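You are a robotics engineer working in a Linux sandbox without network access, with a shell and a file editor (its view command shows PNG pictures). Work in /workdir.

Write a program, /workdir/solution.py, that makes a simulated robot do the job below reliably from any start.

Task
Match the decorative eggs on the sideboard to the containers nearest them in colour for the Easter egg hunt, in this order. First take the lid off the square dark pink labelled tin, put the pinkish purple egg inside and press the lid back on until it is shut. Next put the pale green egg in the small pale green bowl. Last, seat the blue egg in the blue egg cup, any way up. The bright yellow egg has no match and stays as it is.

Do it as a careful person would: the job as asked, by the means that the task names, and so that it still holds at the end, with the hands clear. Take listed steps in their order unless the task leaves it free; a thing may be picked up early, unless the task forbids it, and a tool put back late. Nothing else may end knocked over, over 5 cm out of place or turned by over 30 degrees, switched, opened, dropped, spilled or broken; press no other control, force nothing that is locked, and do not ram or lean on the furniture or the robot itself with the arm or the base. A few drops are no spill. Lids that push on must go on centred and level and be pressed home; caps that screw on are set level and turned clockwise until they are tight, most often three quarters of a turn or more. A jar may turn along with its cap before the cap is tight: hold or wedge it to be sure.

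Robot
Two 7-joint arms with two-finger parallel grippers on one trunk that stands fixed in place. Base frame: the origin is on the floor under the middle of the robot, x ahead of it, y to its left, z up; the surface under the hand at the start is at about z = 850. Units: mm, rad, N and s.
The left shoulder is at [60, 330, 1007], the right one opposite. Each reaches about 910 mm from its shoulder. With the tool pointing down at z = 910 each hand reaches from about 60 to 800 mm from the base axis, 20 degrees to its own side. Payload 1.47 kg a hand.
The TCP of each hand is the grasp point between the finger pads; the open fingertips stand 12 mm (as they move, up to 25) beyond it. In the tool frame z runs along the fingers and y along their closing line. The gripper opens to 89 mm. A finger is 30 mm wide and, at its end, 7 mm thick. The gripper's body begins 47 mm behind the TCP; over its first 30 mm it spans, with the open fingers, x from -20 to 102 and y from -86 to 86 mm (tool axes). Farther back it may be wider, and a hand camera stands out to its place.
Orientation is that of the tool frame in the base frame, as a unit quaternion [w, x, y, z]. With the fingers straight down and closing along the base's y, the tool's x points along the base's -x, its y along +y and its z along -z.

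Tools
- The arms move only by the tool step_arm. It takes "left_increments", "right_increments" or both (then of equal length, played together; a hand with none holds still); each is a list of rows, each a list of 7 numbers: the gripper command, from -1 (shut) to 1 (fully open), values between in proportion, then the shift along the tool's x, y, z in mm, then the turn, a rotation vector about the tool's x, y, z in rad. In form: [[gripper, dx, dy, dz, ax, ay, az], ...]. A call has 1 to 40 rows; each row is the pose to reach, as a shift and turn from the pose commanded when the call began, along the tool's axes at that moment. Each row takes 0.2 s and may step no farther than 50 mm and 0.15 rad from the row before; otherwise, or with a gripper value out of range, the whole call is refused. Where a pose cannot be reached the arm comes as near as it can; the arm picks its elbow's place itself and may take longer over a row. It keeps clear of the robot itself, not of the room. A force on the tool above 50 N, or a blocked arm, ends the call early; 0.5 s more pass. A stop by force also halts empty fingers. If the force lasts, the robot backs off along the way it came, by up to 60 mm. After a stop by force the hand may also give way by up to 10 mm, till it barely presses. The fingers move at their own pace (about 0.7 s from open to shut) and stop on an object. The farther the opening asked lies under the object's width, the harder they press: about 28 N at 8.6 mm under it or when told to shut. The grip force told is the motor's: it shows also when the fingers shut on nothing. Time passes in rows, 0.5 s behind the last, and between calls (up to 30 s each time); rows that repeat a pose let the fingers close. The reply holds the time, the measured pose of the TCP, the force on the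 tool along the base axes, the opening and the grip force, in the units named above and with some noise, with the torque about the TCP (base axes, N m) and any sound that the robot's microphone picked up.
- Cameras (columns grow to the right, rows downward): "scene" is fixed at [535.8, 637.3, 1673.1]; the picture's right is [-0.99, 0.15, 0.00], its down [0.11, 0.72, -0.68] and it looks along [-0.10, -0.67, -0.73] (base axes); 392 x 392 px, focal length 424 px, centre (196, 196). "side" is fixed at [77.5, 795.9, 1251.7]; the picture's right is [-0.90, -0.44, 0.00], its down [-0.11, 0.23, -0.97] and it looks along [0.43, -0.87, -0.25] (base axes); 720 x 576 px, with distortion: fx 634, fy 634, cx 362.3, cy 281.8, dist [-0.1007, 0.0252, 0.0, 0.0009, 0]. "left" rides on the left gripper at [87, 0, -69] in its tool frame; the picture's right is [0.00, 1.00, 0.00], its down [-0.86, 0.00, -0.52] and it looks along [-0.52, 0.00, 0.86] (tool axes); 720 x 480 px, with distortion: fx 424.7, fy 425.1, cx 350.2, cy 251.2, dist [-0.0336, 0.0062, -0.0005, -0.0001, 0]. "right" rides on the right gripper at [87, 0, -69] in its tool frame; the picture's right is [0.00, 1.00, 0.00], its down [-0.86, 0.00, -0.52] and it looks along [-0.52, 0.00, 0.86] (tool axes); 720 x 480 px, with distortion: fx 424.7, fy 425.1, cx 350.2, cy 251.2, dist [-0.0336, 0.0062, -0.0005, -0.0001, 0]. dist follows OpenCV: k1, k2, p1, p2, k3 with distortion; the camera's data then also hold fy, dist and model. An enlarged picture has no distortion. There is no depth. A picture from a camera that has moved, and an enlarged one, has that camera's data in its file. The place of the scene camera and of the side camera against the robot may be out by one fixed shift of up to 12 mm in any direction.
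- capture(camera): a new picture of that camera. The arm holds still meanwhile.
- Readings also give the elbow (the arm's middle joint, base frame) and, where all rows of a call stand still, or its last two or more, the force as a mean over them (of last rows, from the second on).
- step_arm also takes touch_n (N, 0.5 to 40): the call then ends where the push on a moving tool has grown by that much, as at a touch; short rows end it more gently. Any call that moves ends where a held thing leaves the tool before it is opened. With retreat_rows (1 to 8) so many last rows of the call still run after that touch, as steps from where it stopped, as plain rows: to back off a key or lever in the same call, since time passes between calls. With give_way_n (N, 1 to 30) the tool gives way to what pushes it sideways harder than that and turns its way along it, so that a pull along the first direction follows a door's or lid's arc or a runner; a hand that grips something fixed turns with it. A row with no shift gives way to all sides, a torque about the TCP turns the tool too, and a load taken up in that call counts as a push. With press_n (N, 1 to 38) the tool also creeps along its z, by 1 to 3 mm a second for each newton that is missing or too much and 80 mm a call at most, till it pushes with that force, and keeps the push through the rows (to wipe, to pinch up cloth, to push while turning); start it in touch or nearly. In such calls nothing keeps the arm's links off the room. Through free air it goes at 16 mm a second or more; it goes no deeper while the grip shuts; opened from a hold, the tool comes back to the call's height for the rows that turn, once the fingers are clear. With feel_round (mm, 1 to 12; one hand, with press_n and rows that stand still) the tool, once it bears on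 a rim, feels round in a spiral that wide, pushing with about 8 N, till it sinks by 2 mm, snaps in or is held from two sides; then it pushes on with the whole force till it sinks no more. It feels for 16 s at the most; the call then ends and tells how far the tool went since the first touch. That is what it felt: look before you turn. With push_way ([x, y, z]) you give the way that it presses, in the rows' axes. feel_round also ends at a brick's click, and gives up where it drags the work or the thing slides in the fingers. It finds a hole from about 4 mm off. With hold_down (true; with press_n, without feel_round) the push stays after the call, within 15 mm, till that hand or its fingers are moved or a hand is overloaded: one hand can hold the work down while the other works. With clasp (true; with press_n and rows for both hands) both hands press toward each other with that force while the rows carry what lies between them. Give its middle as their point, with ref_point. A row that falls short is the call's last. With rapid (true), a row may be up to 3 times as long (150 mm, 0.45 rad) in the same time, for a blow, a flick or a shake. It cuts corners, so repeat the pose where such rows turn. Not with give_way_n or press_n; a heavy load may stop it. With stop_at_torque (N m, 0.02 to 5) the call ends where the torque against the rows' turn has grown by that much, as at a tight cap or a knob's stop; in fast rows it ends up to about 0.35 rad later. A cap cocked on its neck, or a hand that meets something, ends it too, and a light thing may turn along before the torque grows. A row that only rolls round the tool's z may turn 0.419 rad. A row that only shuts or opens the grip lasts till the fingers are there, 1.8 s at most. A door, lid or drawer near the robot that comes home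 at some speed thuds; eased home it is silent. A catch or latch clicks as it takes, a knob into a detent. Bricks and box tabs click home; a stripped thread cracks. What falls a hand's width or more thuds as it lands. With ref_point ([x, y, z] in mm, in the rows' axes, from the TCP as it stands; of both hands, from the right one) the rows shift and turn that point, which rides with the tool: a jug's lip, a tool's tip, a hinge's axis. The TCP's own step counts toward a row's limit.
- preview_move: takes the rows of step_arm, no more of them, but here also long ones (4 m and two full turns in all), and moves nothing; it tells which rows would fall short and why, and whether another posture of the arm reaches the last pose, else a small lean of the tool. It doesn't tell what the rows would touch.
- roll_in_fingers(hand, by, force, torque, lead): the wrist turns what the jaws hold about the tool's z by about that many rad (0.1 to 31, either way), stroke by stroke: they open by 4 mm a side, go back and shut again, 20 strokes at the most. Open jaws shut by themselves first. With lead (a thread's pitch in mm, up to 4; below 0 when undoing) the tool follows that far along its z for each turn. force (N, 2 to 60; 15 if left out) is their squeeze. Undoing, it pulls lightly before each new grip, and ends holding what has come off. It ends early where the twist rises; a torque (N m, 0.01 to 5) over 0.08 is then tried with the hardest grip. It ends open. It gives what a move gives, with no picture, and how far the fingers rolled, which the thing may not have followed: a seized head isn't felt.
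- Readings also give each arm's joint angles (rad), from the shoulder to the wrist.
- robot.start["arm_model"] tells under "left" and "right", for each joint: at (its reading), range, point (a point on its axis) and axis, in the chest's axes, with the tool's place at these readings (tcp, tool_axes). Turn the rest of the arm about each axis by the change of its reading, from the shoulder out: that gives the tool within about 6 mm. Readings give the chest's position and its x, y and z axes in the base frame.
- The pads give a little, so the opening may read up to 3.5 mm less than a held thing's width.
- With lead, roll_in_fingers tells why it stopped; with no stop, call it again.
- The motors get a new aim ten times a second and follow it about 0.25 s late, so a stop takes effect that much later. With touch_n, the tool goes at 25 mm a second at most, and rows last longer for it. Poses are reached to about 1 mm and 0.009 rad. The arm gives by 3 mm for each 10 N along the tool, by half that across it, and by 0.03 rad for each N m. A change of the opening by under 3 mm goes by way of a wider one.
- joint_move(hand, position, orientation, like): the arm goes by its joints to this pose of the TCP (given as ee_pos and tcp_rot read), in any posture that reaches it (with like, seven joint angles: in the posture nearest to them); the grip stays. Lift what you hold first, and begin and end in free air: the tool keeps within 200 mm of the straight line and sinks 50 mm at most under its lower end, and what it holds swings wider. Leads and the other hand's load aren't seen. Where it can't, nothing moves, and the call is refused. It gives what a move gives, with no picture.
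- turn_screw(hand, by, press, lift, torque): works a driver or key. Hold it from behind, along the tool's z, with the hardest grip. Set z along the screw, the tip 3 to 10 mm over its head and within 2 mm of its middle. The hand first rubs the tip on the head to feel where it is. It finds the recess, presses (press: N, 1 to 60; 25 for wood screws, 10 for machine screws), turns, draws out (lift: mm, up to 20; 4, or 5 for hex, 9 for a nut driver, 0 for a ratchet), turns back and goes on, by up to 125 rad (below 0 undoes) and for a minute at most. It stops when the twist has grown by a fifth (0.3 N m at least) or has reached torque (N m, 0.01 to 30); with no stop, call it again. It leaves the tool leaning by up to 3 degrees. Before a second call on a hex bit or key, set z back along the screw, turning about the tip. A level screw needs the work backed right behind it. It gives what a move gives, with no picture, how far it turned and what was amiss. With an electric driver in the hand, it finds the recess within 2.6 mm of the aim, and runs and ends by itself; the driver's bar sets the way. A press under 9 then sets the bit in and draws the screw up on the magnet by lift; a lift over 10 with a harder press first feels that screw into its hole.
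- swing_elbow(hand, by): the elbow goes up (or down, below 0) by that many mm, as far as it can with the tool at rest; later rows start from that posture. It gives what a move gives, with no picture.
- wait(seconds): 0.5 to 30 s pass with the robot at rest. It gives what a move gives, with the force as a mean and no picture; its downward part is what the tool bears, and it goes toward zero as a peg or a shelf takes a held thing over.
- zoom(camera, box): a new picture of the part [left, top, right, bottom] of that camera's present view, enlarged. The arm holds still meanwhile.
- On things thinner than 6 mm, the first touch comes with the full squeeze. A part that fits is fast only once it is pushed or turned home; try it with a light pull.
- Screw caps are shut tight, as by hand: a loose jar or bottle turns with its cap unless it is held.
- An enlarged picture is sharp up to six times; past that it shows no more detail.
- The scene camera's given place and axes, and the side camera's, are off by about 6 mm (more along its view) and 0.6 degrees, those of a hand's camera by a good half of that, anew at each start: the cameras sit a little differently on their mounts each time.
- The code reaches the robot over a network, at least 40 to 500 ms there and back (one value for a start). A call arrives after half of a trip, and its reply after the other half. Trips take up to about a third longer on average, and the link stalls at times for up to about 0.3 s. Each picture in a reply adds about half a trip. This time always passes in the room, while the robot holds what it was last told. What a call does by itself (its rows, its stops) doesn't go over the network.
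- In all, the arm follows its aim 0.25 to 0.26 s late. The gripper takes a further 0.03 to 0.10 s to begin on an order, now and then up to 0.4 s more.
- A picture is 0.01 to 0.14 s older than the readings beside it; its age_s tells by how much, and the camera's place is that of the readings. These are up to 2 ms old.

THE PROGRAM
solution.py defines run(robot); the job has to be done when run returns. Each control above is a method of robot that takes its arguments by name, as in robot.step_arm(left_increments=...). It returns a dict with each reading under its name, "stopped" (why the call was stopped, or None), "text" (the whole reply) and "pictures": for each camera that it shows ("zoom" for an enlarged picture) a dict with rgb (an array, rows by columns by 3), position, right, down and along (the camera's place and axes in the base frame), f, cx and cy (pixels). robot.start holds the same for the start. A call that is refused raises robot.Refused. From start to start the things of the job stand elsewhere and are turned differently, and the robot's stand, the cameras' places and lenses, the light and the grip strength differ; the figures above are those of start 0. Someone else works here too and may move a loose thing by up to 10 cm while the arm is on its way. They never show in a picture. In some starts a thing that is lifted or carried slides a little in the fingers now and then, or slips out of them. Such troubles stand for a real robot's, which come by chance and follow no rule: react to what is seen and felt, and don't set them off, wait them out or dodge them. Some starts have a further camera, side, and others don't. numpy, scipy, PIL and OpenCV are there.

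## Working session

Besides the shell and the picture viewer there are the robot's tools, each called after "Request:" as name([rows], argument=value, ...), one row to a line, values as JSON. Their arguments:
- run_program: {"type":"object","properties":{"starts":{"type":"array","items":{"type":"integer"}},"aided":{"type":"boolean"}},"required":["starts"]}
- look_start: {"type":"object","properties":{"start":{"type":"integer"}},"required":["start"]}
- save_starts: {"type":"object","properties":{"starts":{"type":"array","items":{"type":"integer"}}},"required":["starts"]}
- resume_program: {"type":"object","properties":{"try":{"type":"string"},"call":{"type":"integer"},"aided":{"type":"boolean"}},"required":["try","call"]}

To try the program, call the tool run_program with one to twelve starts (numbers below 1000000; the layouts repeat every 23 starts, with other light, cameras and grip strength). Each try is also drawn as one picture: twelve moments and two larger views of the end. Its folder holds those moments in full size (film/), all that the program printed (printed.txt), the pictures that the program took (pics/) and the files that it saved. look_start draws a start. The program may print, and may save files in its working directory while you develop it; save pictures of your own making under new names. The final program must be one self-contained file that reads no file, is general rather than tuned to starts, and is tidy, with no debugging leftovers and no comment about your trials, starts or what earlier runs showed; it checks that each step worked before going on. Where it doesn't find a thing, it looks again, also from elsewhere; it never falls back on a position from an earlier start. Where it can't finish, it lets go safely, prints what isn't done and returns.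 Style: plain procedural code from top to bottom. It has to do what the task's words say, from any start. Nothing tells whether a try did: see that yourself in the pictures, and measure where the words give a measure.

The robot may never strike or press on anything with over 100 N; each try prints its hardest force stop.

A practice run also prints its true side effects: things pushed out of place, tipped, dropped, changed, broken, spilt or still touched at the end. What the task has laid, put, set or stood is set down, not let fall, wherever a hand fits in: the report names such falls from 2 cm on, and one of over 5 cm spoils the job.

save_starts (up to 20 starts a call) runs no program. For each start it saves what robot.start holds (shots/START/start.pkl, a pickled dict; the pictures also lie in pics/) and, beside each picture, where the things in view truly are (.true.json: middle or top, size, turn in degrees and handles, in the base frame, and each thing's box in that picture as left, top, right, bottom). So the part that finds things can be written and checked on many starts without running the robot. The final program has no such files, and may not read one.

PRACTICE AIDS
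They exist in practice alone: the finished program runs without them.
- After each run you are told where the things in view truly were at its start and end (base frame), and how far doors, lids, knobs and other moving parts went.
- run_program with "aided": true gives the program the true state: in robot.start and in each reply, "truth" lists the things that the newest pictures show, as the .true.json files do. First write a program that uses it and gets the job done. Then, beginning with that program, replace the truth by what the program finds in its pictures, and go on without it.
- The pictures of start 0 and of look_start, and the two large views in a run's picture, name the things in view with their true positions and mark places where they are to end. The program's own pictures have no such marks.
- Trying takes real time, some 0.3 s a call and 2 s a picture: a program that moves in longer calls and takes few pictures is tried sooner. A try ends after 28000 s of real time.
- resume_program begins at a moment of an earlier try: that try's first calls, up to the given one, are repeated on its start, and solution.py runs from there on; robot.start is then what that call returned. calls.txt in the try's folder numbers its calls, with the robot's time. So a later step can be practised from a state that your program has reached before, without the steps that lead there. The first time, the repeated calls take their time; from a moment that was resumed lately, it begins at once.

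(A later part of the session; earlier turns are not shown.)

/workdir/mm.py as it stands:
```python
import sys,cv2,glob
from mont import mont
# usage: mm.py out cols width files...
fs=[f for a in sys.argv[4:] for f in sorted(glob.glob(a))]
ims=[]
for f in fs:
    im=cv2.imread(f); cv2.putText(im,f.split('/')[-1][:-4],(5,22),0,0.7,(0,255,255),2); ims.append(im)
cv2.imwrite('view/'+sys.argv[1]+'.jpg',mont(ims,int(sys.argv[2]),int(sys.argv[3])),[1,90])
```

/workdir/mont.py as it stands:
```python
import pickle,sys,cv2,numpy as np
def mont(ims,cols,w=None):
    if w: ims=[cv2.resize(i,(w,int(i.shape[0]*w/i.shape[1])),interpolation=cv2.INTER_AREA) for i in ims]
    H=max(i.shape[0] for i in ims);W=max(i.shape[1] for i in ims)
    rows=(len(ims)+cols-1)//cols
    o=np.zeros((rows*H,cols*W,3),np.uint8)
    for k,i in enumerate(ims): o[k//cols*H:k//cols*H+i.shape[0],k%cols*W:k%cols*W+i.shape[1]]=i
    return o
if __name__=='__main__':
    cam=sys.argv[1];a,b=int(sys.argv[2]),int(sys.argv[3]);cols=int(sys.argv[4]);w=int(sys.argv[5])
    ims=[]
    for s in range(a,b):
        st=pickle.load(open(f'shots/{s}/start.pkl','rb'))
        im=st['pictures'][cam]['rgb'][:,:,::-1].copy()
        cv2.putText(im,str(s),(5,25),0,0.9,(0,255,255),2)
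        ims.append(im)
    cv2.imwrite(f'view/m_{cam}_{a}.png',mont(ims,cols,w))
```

Request:
run_program(starts=[0,7,12], aided=true)

```text
start 0: the program ran to its end; ended at 223 s after 118 calls; force stops 0; side effects: none; picture: runs/016_start0/film.png
truly, at the start (base frame, mm): tea tin middle [396.0, -119.0, 906.0], turned 10.0 degrees; decorative egg middle [393.0, 250.0, 868.0], turned 180.0 degrees; decorative egg middle [633.0, -181.0, 872.0], turned 47.0 degrees; small bowl middle [625.0, 211.0, 873.0], turned -97.0 degrees; decorative egg middle [463.0, 150.0, 868.0], turned 180.0 degrees; egg cup middle [622.0, -32.0, 881.0], turned -142.0 degrees; lid middle [396.0, -119.0, 957.0], turned 10.0 degrees; table lamp switch middle [444.0, -370.0, 942.0], slid to -0.0 (shut 0.0, open 2.0); table lamp middle [528.0, -370.0, 1060.0], turned -90.0 degrees; teapot lid middle [486.0, 447.0, 979.0], turned -120.0 degrees
truly, at the end (base frame, mm): tea tin middle [395.0, -120.0, 906.0], turned 10.0 degrees; decorative egg middle [397.0, -110.0, 872.0], turned 135.0 degrees; decorative egg middle [640.0, 189.0, 873.0], turned 40.0 degrees; small bowl middle [625.0, 211.0, 873.0], turned -97.0 degrees; decorative egg middle [621.0, -34.0, 905.0], turned 179.0 degrees; egg cup middle [622.0, -32.0, 881.0], turned -142.0 degrees; lid middle [395.0, -120.0, 957.0], turned 10.0 degrees; table lamp switch middle [444.0, -370.0, 942.0], slid to -0.0 (shut 0.0, open 2.0)
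truly, parts that move: table lamp switch slides from 0 (shut) to 2 (open) mm: -0 at the start, -0 to -0 on the way, -0 at the end; top right sideboard drawer slides from 0 (shut) to 338 (open) mm: 0 at the start, 0 to 0 on the way, 0 at the end; top left sideboard drawer slides from 0 (shut) to 338 (open) mm: 0 at the start, 0 to 0 on the way, 0 at the end
Done: take the lid off the tin
Done: put the pink egg in the tin
Done: press the lid back on
Done: put the green egg in the bowl
Done: seat the blue egg in the egg cup
cpu 21

start 7: the program ran to its end; ended at 206 s after 113 calls; force stops 0; side effects: egg is still touched; picture: runs/016_start7/film.png
truly, at the start (base frame, mm): tea tin middle [455.0, -215.0, 906.0], turned 126.0 degrees; decorative egg middle [443.0, 150.0, 868.0], turned -180.0 degrees; decorative egg middle [687.0, -216.0, 872.0], turned -163.0 degrees; small bowl middle [653.0, 96.0, 873.0], turned 158.0 degrees; decorative egg middle [513.0, 50.0, 868.0], turned -180.0 degrees; egg cup middle [432.0, 49.0, 881.0], turned 150.0 degrees; lid middle [455.0, -215.0, 957.0], turned 126.0 degrees; table lamp switch middle [494.0, -470.0, 942.0], slid to -0.0 (shut 0.0, open 2.0)
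truly, at the end (base frame, mm): tea tin middle [457.0, -215.0, 906.0], turned 126.0 degrees; decorative egg middle [474.0, -213.0, 872.0], turned 54.0 degrees; decorative egg middle [631.0, 84.0, 873.0], turned -83.0 degrees; small bowl middle [653.0, 96.0, 873.0], turned 158.0 degrees; decorative egg middle [500.0, 60.0, 941.0], turned 144.0 degrees; egg cup middle [432.0, 49.0, 881.0], turned 150.0 degrees; decorative egg middle [703.0, -40.0, 875.0], turned -180.0 degrees; lid middle [457.0, -215.0, 957.0], turned 126.0 degrees; teapot lid middle [536.0, 347.0, 979.0], turned -120.0 degrees; top right sideboard drawer middle [505.0, -60.0, 669.0], slid to 0.0 (shut 0.0, open 338.0); teapot middle [538.0, 350.0, 909.0], turned -120.0 degrees; top left sideboard drawer middle [505.0, 360.0, 669.0], slid to 0.0 (shut 0.0, open 338.0)
truly, parts that move: table lamp switch slides from 0 (shut) to 2 (open) mm: -0 at the start, -0 to -0 on the way, -0 at the end; top right sideboard drawer slides from 0 (shut) to 338 (open) mm: 0 at the start, 0 to 0 on the way, 0 at the end; top left sideboard drawer slides from 0 (shut) to 338 (open) mm: 0 at the start, 0 to 0 on the way, 0 at the end
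Done: take the lid off the tin
Done: put the pink egg in the tin
Done: press the lid back on
Done: put the green egg in the bowl
Trying to seat the blue egg in the egg cup: it found no way there; nothing moved
Not done: seat the blue egg in the egg cup
cpu 21

start 12: the program ran to its end; ended at 228 s after 126 calls; force stops 0; side effects: none; picture: runs/016_start12/film.png
truly, at the start (base frame, mm): tea tin middle [346.0, -213.0, 906.0], turned -137.0 degrees; decorative egg middle [393.0, 200.0, 868.0], turned 180.0 degrees; decorative egg middle [497.0, -222.0, 872.0], turned -149.0 degrees; small bowl middle [592.0, 143.0, 873.0], turned 70.0 degrees; decorative egg middle [463.0, 100.0, 868.0], turned 180.0 degrees; egg cup middle [374.0, 78.0, 881.0], turned 29.0 degrees; lid middle [346.0, -213.0, 957.0], turned -137.0 degrees; table lamp switch middle [444.0, -420.0, 942.0], slid to -0.0 (shut 0.0, open 2.0); teapot lid middle [486.0, 397.0, 979.0], turned -120.0 degrees; table lamp middle [528.0, -420.0, 1060.0], turned -90.0 degrees; teapot middle [488.0, 400.0, 909.0], turned -120.0 degrees
truly, at the end (base frame, mm): tea tin middle [346.0, -214.0, 906.0], turned -137.0 degrees; decorative egg middle [363.0, -212.0, 872.0], turned 155.0 degrees; decorative egg middle [584.0, 117.0, 874.0], turned -178.0 degrees; small bowl middle [592.0, 143.0, 873.0], turned 70.0 degrees; decorative egg middle [376.0, 77.0, 906.0], turned -106.0 degrees; egg cup middle [374.0, 78.0, 881.0], turned 29.0 degrees; lid middle [346.0, -214.0, 957.0], turned -137.0 degrees; teapot lid middle [486.0, 397.0, 979.0], turned -120.0 degrees; table lamp switch middle [444.0, -420.0, 942.0], slid to -0.0 (shut 0.0, open 2.0)
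truly, parts that move: table lamp switch slides from 0 (shut) to 2 (open) mm: -0 at the start, -0 to -0 on the way, -0 at the end; top right sideboard drawer slides from 0 (shut) to 338 (open) mm: 0 at the start, 0 to 0 on the way, 0 at the end; top left sideboard drawer slides from 0 (shut) to 338 (open) mm: 0 at the start, 0 to 0 on the way, 0 at the end
Done: take the lid off the tin
Done: put the pink egg in the tin
Done: press the lid back on
Done: put the green egg in the bowl
Done: seat the blue egg in the egg cup
cpu 24
```

```bash
cd /workdir; grep -v truth runs/016_start0/log.txt | tail -n +52 | cut -c1-150 | grep -v travel; echo; tail -8 runs/016_start7/log.txt | cut -c1-200; echo; grep -v truth runs/016_start12/log.txt | grep -A24 'capture 10' | cut -c1-130| grep -v travel; python3 mm.py a 4 480 'runs/016_start0/pics/*.png'
```

```text
  98.2 capture 7 left
 105.8 set_fingers l [ 230.1  230.1 1270. ] e [0.1 0.1 0. ] F [ 0.4 -0.7 -0.2] w 88.8
 109.0 capture 8 left
 111.0 glide l [372.9  30.9 895. ] e [-0.1 -0.1  0.3] F [-0.5 -0.3  0.2] w 88.8
 113.1 glide l [372.5  31.1 867.5] e [-0.5  0.1  0.8] F [0.6 1.1 0.2] w 88.8
 114.7 set_fingers l [372.5  31.2 867.7] e [-0.5  0.2  1. ] F [0.7 0.1 0.6] w 81.4
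 116.7 glide l [372.4  31.2 932.3] e [-0.6  0.2  0.6] F [ 0.3 -0.7  0.4] w 81.4
 116.7 capture 9 left
 120.3 capture 10 left
 122.7 glide l [ 394.1 -120.1  986.7] e [-0.7 -0.6  0. ] F [-0.9 -0.4  0.2] w 81.4
 125.5 glide l [ 394.7 -119.6  970.2] e [-0.1 -0.1 -0.5] F [0.5 0.6 0.1] w 81.4
 129.1 glide l [ 395.3 -119.9  965.4] e [ 0.5 -0.4 14.7] F [-1.3 -0.6  0. ] w 81.4 heard: snap stopped in row 14 (left hand): touch; the commanded pos
 130.9 glide l [ 395.2 -119.4  967.9] e [-0.1  0.5 -1.5] F [ 0.3  0.3 -3. ] w 81.4
 133.3 burden l [ 395.2 -119.4  967.9] e [-0.1  0.5 -1.5] F [ 0.8  0.5 -2.6] w 81.4
 136.1 glide l [ 395.1 -119.7  965.6] e [-0.2  0.2  6.2] F [-0.1 -0.8  0. ] w 81.4 stopped in row 10 (left hand): touch; the commanded pose now lies o
 137.7 set_fingers l [ 395.1 -119.6  965.6] e [0.  0.1 0. ] F [0.5 0.8 0.3] w 88.9
 139.0 glide l [ 394.4 -119.1  996.2] e [-0.4  0.4  0.5] F [ 0.2 -0.3  0.2] w 88.9
 140.4 glide l [ 394.2 -119.4 1016.1] e [-0.6  0.1  0.4] F [0.1 0.2 0.8] w 88.9
 140.4 capture 11 left
 152.6 set_fingers l [ 230.3  230.  1269.6] e [ 0.3  0.  -0.4] F [ 0.  -0.3 -0.2] w 56.4
 156.8 capture 12 left
 158.9 glide l [ 624.9 -167.2  921.7] e [-0.2  0.1  0. ] F [-0.1  1.3 -0.6] w 56.4
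 161.5 glide l [ 629.9 -176.4  882.3] e [-0.5  0.   0.8] F [ 0.3  0.5 -0.7] w 56.4
 163.2 set_fingers l [ 629.8 -176.4  882. ] e [-0.6  0.   0.5] F [ 0.   0.  -0.2] w 31.9
 165.4 glide l [ 619.5 -158.   962. ] e [-0.3  0.1  0.2] F [-0.2 -0.1 -0.5] w 31.9
 165.4 capture 13 left
 168.8 capture 14 left
 171.5 glide l [622.3 213.3 937.2] e [-0.1  0.4  0.6] F [ 0.6 -0.2 -0.3] w 31.9
 176.4 glide l [622.6 213.1 886.7] e [0.2 0.2 2.1] F [-0.8  0.1  0.2] w 31.9 stopped in row 20 (left hand): touch; the commanded pose now lies on the 
 177.8 glide l [622.8 213.  887.8] e [ 0.2 -0.1  0.1] F [0.7 0.1 0. ] w 31.9
 179.3 set_fingers l [622.8 213.  887.8] e [ 0.2 -0.1  0.1] F [ 0.2 -0.3 -0.1] w 41.7
 181.5 glide l [622.  213.  968.5] e [-0.4  0.1 -0.1] F [0.1 1.  0. ] w 41.7
 181.5 capture 15 left
 191.0 set_fingers l [ 229.8  229.5 1270.5] e [-0.2 -0.5  0.5] F [-0.1  0.3  0. ] w 61.4
 194.8 capture 16 left
 196.8 glide l [463.  130.9 921.7] e [0.  0.5 0.3] F [0.6 0.6 0.3] w 61.4
 199.4 glide l [463.4 141.3 881.3] e [0.4 0.3 0.1] F [0.7 0.9 0.2] w 61.4
 201.2 set_fingers l [462.9 141.3 881.3] e [-0.1  0.3  0.1] F [-0.5 -0.4  0.8] w 37.2
 203.3 glide l [463.5 119.3 962.5] e [ 0.5 -0.5  1. ] F [-0.6  0.   0.1] w 37.2
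 203.3 capture 17 left
 208.9 capture 18 left
 210.7 glide l [621.9 -18.9 967.3] e [-0.  -0.2  0.5] F [-0.1  0.4 -0.4] w 37.2
 214.2 glide l [622.  -18.7 937.2] e [ 0.1 -0.   0.4] F [ 0.5 -0.3  0.4] w 37.2
 215.8 set_fingers l [622.1 -18.7 937.4] e [ 0.2 -0.   0.6] F [-0.3  0.6 -0.4] w 46.9
 217.6 glide l [621.8 -18.8 986.5] e [-0.1 -0.1 -0.3] F [-0.4 -0.6 -0.7] w 46.9
 217.6 capture 19 left

 195.9 glide l [517.3  31.7 921.4] e [0.1 0.8 0. ] F [-0.4 -0.5 -0.4] w 61.8
 198.4 glide l [514.8  41.4 880.9] e [ 0.4  0.3 -0.3] F [ 0.2  0.5 -0.3] w 61.8
 200.1 set_fingers l [514.8  41.4 880.8] e [ 0.4  0.3 -0.4] F [-0.7 -0.9  0.5] w 38.3
 202.1 glide l [519.7  21.5 961.5] e [-0.2  0.8 -0. ] F [-0.3  0.1  0.3] w 38.3
 202.1 capture 17 left
 202.1   truth [('tin', [457.0, -215.0, 906.0], 126.0, 0), ('egg', [474.0, -213.0, 872.0], 54.0, 102), ('egg', [631.0, 84.0, 873.0], -83.0, 87), ('egg', [518.0, 30.0, 949.0], -180.0, 87), ('cup', [432
 204.2 travel l [522.2  23.  957.1] e [-0.1 -0.7  0.5] F [ 0.9  0.2 -0.2] w 38.3
 205.6 travel l [507.8  54.3 953.1] e [ 0.4  0.5 -0.1] F [-0.6  0.8  0. ] w 38.3

 123.5 capture 10 right
 125.5 glide r [ 347.4 -212.1  986.1] e [ 0.4 -0.3  0.1] F [ 0.   0.3 -0.2] w 81.9
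 127.4 glide r [ 347.9 -212.5  979.2] e [ 0.9 -0.7  9.2] F [ 0.5 -0.8  0.7] w 81.9 stopped in row 6 (right hand): touch; the comma
 128.6 glide r [ 347.9 -211.5  987. ] e [-0.7  0.3  1. ] F [-0.4 -0.6 -1.1] w 81.9
 130.4 glide r [ 347.9 -211.2  979.2] e [-0.7  0.6  9.2] F [0.5 0.2 0.5] w 81.9 stopped in row 6 (right hand): touch; the commande
 131.6 glide r [ 347.9 -210.2  986.6] e [0.1 0.2 0.6] F [-0.3 -0.6 -0.6] w 81.9
 133.4 glide r [ 347.5 -210.1  979.1] e [-0.3  0.3  9.1] F [ 0.6 -0.3  1.2] w 81.9 stopped in row 6 (right hand): touch; the comma
 134.6 glide r [ 346.1 -210.4  986.1] e [-0.1  0.   0.1] F [-0.1  0.4  0.3] w 81.9
 136.4 glide r [ 347.4 -210.4  979. ] e [1.2 0.  9. ] F [0.4 0.  1.3] w 81.9 stopped in row 6 (right hand): touch; the commanded p
 137.6 glide r [ 344.7 -211.9  986.3] e [-0.7 -0.1  0.3] F [-1.   0.6  0.7] w 81.9
 140.3 glide r [ 344.3 -211.9  970.8] e [-1.1 -0.1  0.8] F [ 0.4 -0.8 -0.2] w 81.9
 143.4 glide r [ 344.9 -211.9  964.7] e [-0.5 -0.1 14.7] F [ 0.3 -0.9 -0.5] w 81.9 heard: snap stopped in row 13 (right hand): tou
 145.0 glide r [ 344.9 -211.8  967.8] e [ 0.   0.1 -0.9] F [-0.7  1.  -1.8] w 81.9
 147.2 burden r [ 345.  -211.9  967.9] e [ 0.1  0.  -0.8] F [ 0.2 -0.4 -2.1] w 81.9
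 150.0 glide r [ 345.6 -212.1  965. ] e [ 0.7 -0.2  6.3] F [ 0.4 -0.5  0.8] w 81.9 stopped in row 11 (right hand): touch; the comm
 151.5 set_fingers r [ 344.7 -212.2  964.7] e [-0.9 -0.1 -0.3] F [ 0.3 -0.4  0.5] w 88.7
 152.7 glide r [ 346.1 -211.1  994.3] e [-0.9  0.7 -0.7] F [ 0.8 -0.1  0.5] w 88.7
 153.9 glide r [ 346.5 -211.2 1015.2] e [-0.5  0.6  0.2] F [ 0.5 -0.5  0.6] w 88.7
 153.9 capture 11 right
 164.3 set_fingers l [ 230.   230.1 1269.9] e [-0.   0.1 -0.1] F [-0.4  1.2  0.3] w 56.9
 167.6 capture 12 left
```

View /workdir/view/a.jpg

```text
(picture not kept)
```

```bash
cd /workdir && ls && cat build.sh && wc -l src/* && cat src/1_head.py
```

```text
build.sh
camutil.py
data.py
dbg.py
dbg2.py
dev_base.py
ed.py
exp.py
fake.py
fcal.py
fk_all.sh
iktest.py
lst.py
mm.py
mont.py
mounts.pkl
pics
runs
shots
solution.py
src
start0
t_balls.py
t_mount.py
view
cd /workdir; B="src/1_head.py src/2_vision.py src/3_motion.py src/4_task.py"
case $1 in final) cat $B;; log) cat $B src/8_log.py;; truth) cat $B src/8_log.py src/layouts.txt src/9_truth.py;; esac > solution.py
  118 src/1_head.py
  158 src/2_vision.py
  282 src/3_motion.py
  339 src/4_task.py
   32 src/8_log.py
   34 src/9_truth.py
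    1 src/layouts.txt
  964 total
"""Match the decorative eggs to their containers.

The left hand holds the tin while the right hand pulls the lid off and keeps it. The left hand
lowers the pink egg into the tin, the right hand presses the lid home, and the left hand then sets
the green egg in the bowl and stands the blue egg in the egg cup.

Things are found by fitting their outlines to the pictures of the hand cameras. Every move is first
simulated with a model of the arm and checked against what was found. Units: mm, rad, N.
"""
import itertools

import cv2
import numpy as np
from scipy.sparse.csgraph import dijkstra
from scipy.spatial.distance import cdist
from scipy.spatial.transform import Rotation

HANDS = ("left", "right")
SIDES = {"left": 1, "right": -1}
UP = np.array([0.0, 0.0, 1.0])
TABLE = 850.0
TABLE_DEPTH = 460.0
OPEN = 89.0
TIN_WIDTH, TIN_HEIGHT = 74.0, 113.0
TIN_WEIGHT = 2.7
LID_WIDTH, LID_HEIGHT, LID_SEAT = 82.0, 18.0, 98.0
CUP_HEIGHT = 62.0
BOWL_FLOOR = 6.0
EGGS = {"pink": (37.5, 50.0), "blue": (37.5, 50.0), "green": (33.0, 44.0), "yellow": (36.0, 50.0)}
BLUNT_SHARE = 0.43
HOMES = {"pink": "open tin", "green": "bowl", "blue": "cup"}

# Round things as stacks of convex pieces, each a list of (radius, height).
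PROFILES = {
    "lamp": [[(60, 0), (78, 90), (35, 200)], [(130, 220), (105, 420)]],
    "teapot": [[(45, 0), (66, 30), (70, 58), (62, 92), (42, 116)]],
    "bowl": [[(32, 0), (46, 8), (61, 25), (69, 46)]],
    "cup": [[(21, 0), (21, 2), (10, 13)], [(10, 13), (10, 26)], [(10, 26), (18, 31), (23, 39), (25, 62)]],
}

link = {}     # the robot, its last readings and the place of the wall
arms = {}     # per hand: kinematic model, commanded pose, opening, camera mount and load
things = {}   # name -> place [x, y, z, yaw, tilt] of its foot (an egg: of its widest part)
chance = np.random.default_rng(0)


class Trouble(Exception):
    """A step went wrong; it may be tried again from a fresh look."""


def title(name):
    return name + " egg" if name in EGGS else name


# ---------------------------------------------------------------- geometry

def turn(vector):
    return Rotation.from_rotvec(vector).as_matrix()


def heading(azimuth):
    return np.array([np.cos(azimuth), np.sin(azimuth), 0.0])


def wrap(angle, period=2 * np.pi):
    return (angle + period / 2) % period - period / 2


def attitude(place):
    """Axes of a thing: its z leans by the tilt towards the yaw."""
    cy, sy, ct, st = np.cos(place[3]), np.sin(place[3]), np.cos(place[4]), np.sin(place[4])
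    return np.array([[cy * ct, -sy, cy * st], [sy * ct, cy, sy * st], [-st, 0.0, ct]])


def fingertip(opening):
    """How far the fingertips stand beyond the TCP; they swing forward as they shut."""
    return np.sqrt(55.0 ** 2 - (opening / 2 - 9.0) ** 2) - 30.0


def round_piece(profile, count=20):
    angles = np.linspace(0, 2 * np.pi, count, endpoint=False)
    return np.array([[r * np.cos(a), r * np.sin(a), z] for r, z in profile for a in angles])


def square_piece(width, corner, heights):
    points = [(width / 2 - corner) * np.sqrt(2) * heading(np.pi / 4 + k * np.pi / 2)
              + corner * heading(k * np.pi / 2 + a) + z * UP
              for z in heights for k in range(4) for a in np.linspace(0, np.pi / 2, 5)]
    return np.array(points)


def egg_piece(width, length):
    profile = [(width / 2 * np.cos(a), length * np.sin(a) * (BLUNT_SHARE if a < 0 else 1 - BLUNT_SHARE))
               for a in np.linspace(-1.45, 1.45, 13)]
    return round_piece(profile, 16)


SHAPES = {name: [round_piece(piece) for piece in pieces] for name, pieces in PROFILES.items()}
SHAPES.update({name: [egg_piece(*size)] for name, size in EGGS.items()})
SHAPES["lid"] = [np.vstack([square_piece(LID_WIDTH, 15, [0, LID_HEIGHT - 3]),
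                            square_piece(LID_WIDTH - 5, 13, [LID_HEIGHT])])]
SHAPES["open tin"] = [square_piece(TIN_WIDTH, 12, [0, TIN_HEIGHT])]
SHAPES["shut tin"] = [square_piece(TIN_WIDTH, 12, [0, LID_SEAT]), SHAPES["lid"][0] + LID_SEAT * UP]


def pieces_at(name, place):
    return [place[:3] + piece @ attitude(place).T for piece in SHAPES[name]]


def resting_places(name, x, y):
    """The ways in which a thing can rest on the sideboard at x, y."""
    if name in EGGS:
        width, length = EGGS[name]
        lying = [[x, y, TABLE + width / 2, yaw, np.pi / 2] for yaw in np.arange(8) * np.pi / 4]
        return np.array([[x, y, TABLE + BLUNT_SHARE * length, 0.0, 0.0]] + lying)
    yaws = [0.0] if name in PROFILES else np.arange(6) * np.pi / 12
    return np.array([[x, y, TABLE, yaw, 0.0] for yaw in yaws])
```

```bash
cd /workdir && cat src/2_vision.py
```

```text
# ---------------------------------------------------------------- seeing

LENS = np.array([86.6, 0.0, -68.6])
LENS_AXES = np.array([[0, 1, 0], [-0.8563, 0, -0.5165], [-0.5165, 0, 0.8563]])
MOUNT_PLAY = np.array([3.0, 3.0, 6.0, 0.005, 0.005, 0.005])
# Outline edges of a finger, as (x, y beyond the pad, z from the tip): from, to, number of samples.
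FINGER_EDGES = [((15, 2, -1.3), (15, 6, -1.3), 6), ((10, 0, -1.3), (-11, 0, -1.3), 16),
                ((-14.3, 0, -5), (-14.3, 0, -22), 12), ((15, 7.6, -2), (15, 7.6, -10), 8),
                ((9, 13.1, -15), (9, 13.1, -30), 10)]


def straighten(picture):
    """The picture without lens distortion, and its centre."""
    centre = np.array([picture["cx"], picture["cy"]]) - 0.5
    matrices = [np.array([[picture["f"], 0, centre[0]], [0, fy, centre[1]], [0, 0, 1]])
                for fy in (picture.get("fy", picture["f"]), picture["f"])]
    distortion = np.array(picture.get("dist", np.zeros(5)), float)
    return cv2.undistort(np.ascontiguousarray(picture["rgb"]), matrices[0], distortion, None, matrices[1]), centre


def fit_mount(picture, opening):
    """Shift and turn of a hand camera on its mount, from the fingers' edges; and how well they fit."""
    rgb, centre = straighten(picture)
    image = np.log(cv2.GaussianBlur(rgb.astype(np.float32), (0, 0), 1.0) + 15)
    slopes = [cv2.Sobel(image, -1, 1 - k, k, ksize=1) / 2 for k in (0, 1)]
    finger = np.vstack([np.linspace(a, b, n) for a, b, n in FINGER_EDGES]) + [0, opening / 2, fingertip(opening)]
    along = np.vstack([np.tile(np.subtract(b, a), (n, 1)) for a, b, n in FINGER_EDGES])
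    points = (np.vstack([finger, finger * [1, -1, 1]]) - LENS) @ LENS_AXES.T
    along = np.vstack([along, along * [1, -1, 1]]) @ LENS_AXES.T

    def pixels(local, mount):
        local = (local - mount[:3]) @ turn(mount[3:])
        return centre + picture["f"] * local[:, :2] / local[:, 2:]

    mount = np.zeros(6)
    normals = (pixels(points + 0.01 * along, mount) - pixels(points, mount))[:, ::-1] * [1, -1]
    normals /= np.linalg.norm(normals, axis=1, keepdims=True)

    def contrast(where):
        dx, dy = (cv2.remap(slope, where.astype(np.float32), None, cv2.INTER_LINEAR) for slope in slopes)
        return np.linalg.norm(dx * normals[:, :1] + dy * normals[:, 1:], axis=-1)

    across = np.arange(-10, 10.1, 0.6)
    shifts = np.array(list(itertools.product(np.arange(-22, 22.1, 1.25), across, across)))[:, ::-1]
    scores = []
    for part in np.array_split(shifts, 10):
        local = points - part[:, None]
        scores.extend(np.minimum(contrast(centre + picture["f"] * local[..., :2] / local[..., 2:]), 0.04).mean(1))
    mount[:3] = shifts[np.argmax(scores)]
    for reach in (4, 3, 2, 2):
        now = pixels(points, mount)
        offsets = np.arange(-reach, reach + 0.01, 0.1)
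        strength = contrast(now + offsets[:, None, None] * normals)
        errors = offsets[strength.argmax(0)]
        weights = np.minimum(strength.max(0) / 0.05, 1) / (1 + (3 * errors / reach) ** 2)
        jacobian = np.column_stack([((pixels(points, mount + step) - now) * normals).sum(1) / step.sum()
                                    for step in np.diag(MOUNT_PLAY / 100)])
        stiffness = jacobian.T @ (jacobian * weights[:, None]) + np.diag(MOUNT_PLAY ** -2)
        mount = mount + np.linalg.solve(stiffness, jacobian.T @ (weights * errors) - mount / MOUNT_PLAY ** 2)
    return mount, weights.reshape(2, -1).mean(1).min()


def project(view, points):
    local = (points - view["position"]) @ view["axes"].T
    return view["centre"] + view["f"] * local[..., :2] / np.maximum(local[..., 2:], 10.0)


def sample(mask, pixels):
    """Values of a mask at these pixels; 0 outside the picture."""
    columns, rows = np.round(pixels).astype(int).reshape(-1, 2).T
    inside = (columns >= 0) & (columns < mask.shape[1]) & (rows >= 0) & (rows < mask.shape[0])
    return np.where(inside, mask[rows * inside, columns * inside], 0).reshape(pixels.shape[:-1])


def outline(view, pieces, border=0.0):
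    """The silhouette of convex pieces as a mask, its window in the picture and its size in pixels."""
    hulls = [cv2.convexHull(project(view, piece).astype(np.float32))[:, 0] for piece in pieces]
    corners = np.vstack(hulls)
    size = np.sqrt(cv2.contourArea(cv2.convexHull(corners)))
    limit = view["wood"].shape[::-1]
    low = np.clip(corners.min(0) - border * size - 1, 0, limit).astype(int)
    high = np.clip(corners.max(0) + border * size + 2, 0, limit).astype(int)
    mask = np.zeros((high - low)[::-1], np.uint8)
    for hull in hulls if mask.size else []:
        cv2.fillConvexPoly(mask, np.round((hull - low) * 16).astype(np.int32), 1, shift=4)
    return mask, np.s_[low[1]:high[1], low[0]:high[0]], size


def cover(view, pieces, grow=3):
    """A mask of the whole picture that covers these pieces, and a few pixels more."""
    whole = np.zeros(view["wood"].shape, np.uint8)
    mask, window, _ = outline(view, pieces)
    whole[window] = mask
    return cv2.dilate(whole, np.ones((2 * grow + 1, 2 * grow + 1), np.uint8)) > 0


def sort_colours(rgb):
    """Masks of the wood and of each thing's colours. The wood is the reference for the colour cast."""
    red, green, blue = cv2.split(np.log(cv2.GaussianBlur(rgb.astype(np.float32), (0, 0), 0.8) + 4))
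    tint, warmth, light = red + 0.8 * blue - 1.8 * green, red - blue, (red + green + blue) / 3
    reference = (warmth > 0.6) & (tint > 0.18) & (blue < green - 0.12) & (light > 3.3)
    if reference.mean() > 0.02:
        tint, warmth = tint - np.median(tint[reference]) + 0.36, warmth - np.median(warmth[reference]) + 0.83
    light = light - (np.median(light[reference]) if reference.any() else 4.25)
    rose = (tint > 0.52) & (warmth > 0.1)
    cream = (tint > -0.2) & (tint < 0.17) & (warmth > 0.08) & (warmth < 0.8) & (light > 0.1)
    return {
        "wood": (tint > 0.17) & (tint < 0.48) & (warmth > 0.5),
        "grey": (abs(tint - 0.08) < 0.12) & (abs(warmth + 0.06) < 0.16) & (light < 0.55),
        "lamp": cream, "teapot": cream, "lid": rose, "shut tin": rose, "open tin": rose,
        "bowl": (tint > -0.3) & (tint < 0.05) & (abs(warmth - 0.2) < 0.35) & (light > -0.3),
        "cup": (warmth < -0.4) & (light < 0.9),
        "pink": (tint > 0.18) & (tint < 0.52) & (abs(warmth - 0.05) < 0.4) & (light > 0),
        "blue": (abs(tint - 0.03) < 0.15) & (abs(warmth + 0.1) < 0.28) & (light > 0.1),
        "green": (tint > -0.3) & (tint < 0.14) & (warmth > 0.06) & (warmth < 0.85) & (light > -0.3),
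        "yellow": (tint < -0.2) & (warmth > 0.65),
    }


def make_view(hand, picture):
    """A picture of a hand camera, ready for measuring: true camera pose, colours and the fingers' place."""
    rgb, centre = straighten(picture)
    mount, opening = arms[hand]["mount"], link["readings"][hand + "_gripper_width"]
    axes = np.array([picture["right"], picture["down"], picture["along"]], float)
    view = {"rgb": rgb, "centre": centre, "f": picture["f"], "axes": turn(mount[3:]).T @ axes,
            "position": picture["position"] + mount[:3] @ axes, **sort_colours(rgb)}
    view["tool axes"] = axes.T @ LENS_AXES
    view["tool"] = picture["position"] - view["tool axes"] @ LENS
    tip, pad = fingertip(opening), opening / 2
    boxes = [list(itertools.product((-16, 16), (side * (pad + near), side * (pad + far)), (tip - back, tip - front)))
             for side in (-1, 1) for near, far, back, front in ((0, 8, 42, 0), (5, 15, 42, 10), (2, 45, 60, 38))]
    view["fingers"] = cover(view, [view["tool"] + np.array(box) @ view["tool axes"].T for box in boxes])
    return view


def find_wall(views):
    """The x at which the sideboard's wood ends at the wall, or None."""
    xs = np.arange(500.0, 1000.0, 2.0)
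    points = np.stack(np.broadcast_arrays(xs[:, None], np.arange(-400.0, 400.0, 5.0), TABLE), axis=-1)
    votes = sum((sample(view["wood"], project(view, points - [10, 0, 0])).astype(float)
                 * sample(view["grey"] & ~view["fingers"], project(view, points + [10, 0, 0]))).sum(1)
                for view in views)
    return float(np.median(xs[votes > 0.7 * votes.max()])) if votes.max() >= 20 else None


def evidence(view, name):
    """Per pixel: 1 for the thing's colour, -1 for the bare sideboard or wall, else 0; and what is hidden."""
    hidden = view["fingers"].copy()
    for other, place in things.items():
        if other != name and not (other in EGGS and name not in EGGS and other not in held_things()):
            hidden |= cover(view, pieces_at(other, place))
    behind = np.array([[x, y, TABLE] for x in (link["wall"], 1e5) for y in (-1e4, 1e4)])
    return view[name].astype(np.float32) - view["wood"], hidden


def held_things():
    return [arms[hand]["load"] for hand in HANDS if arms[hand]["load"]]
```

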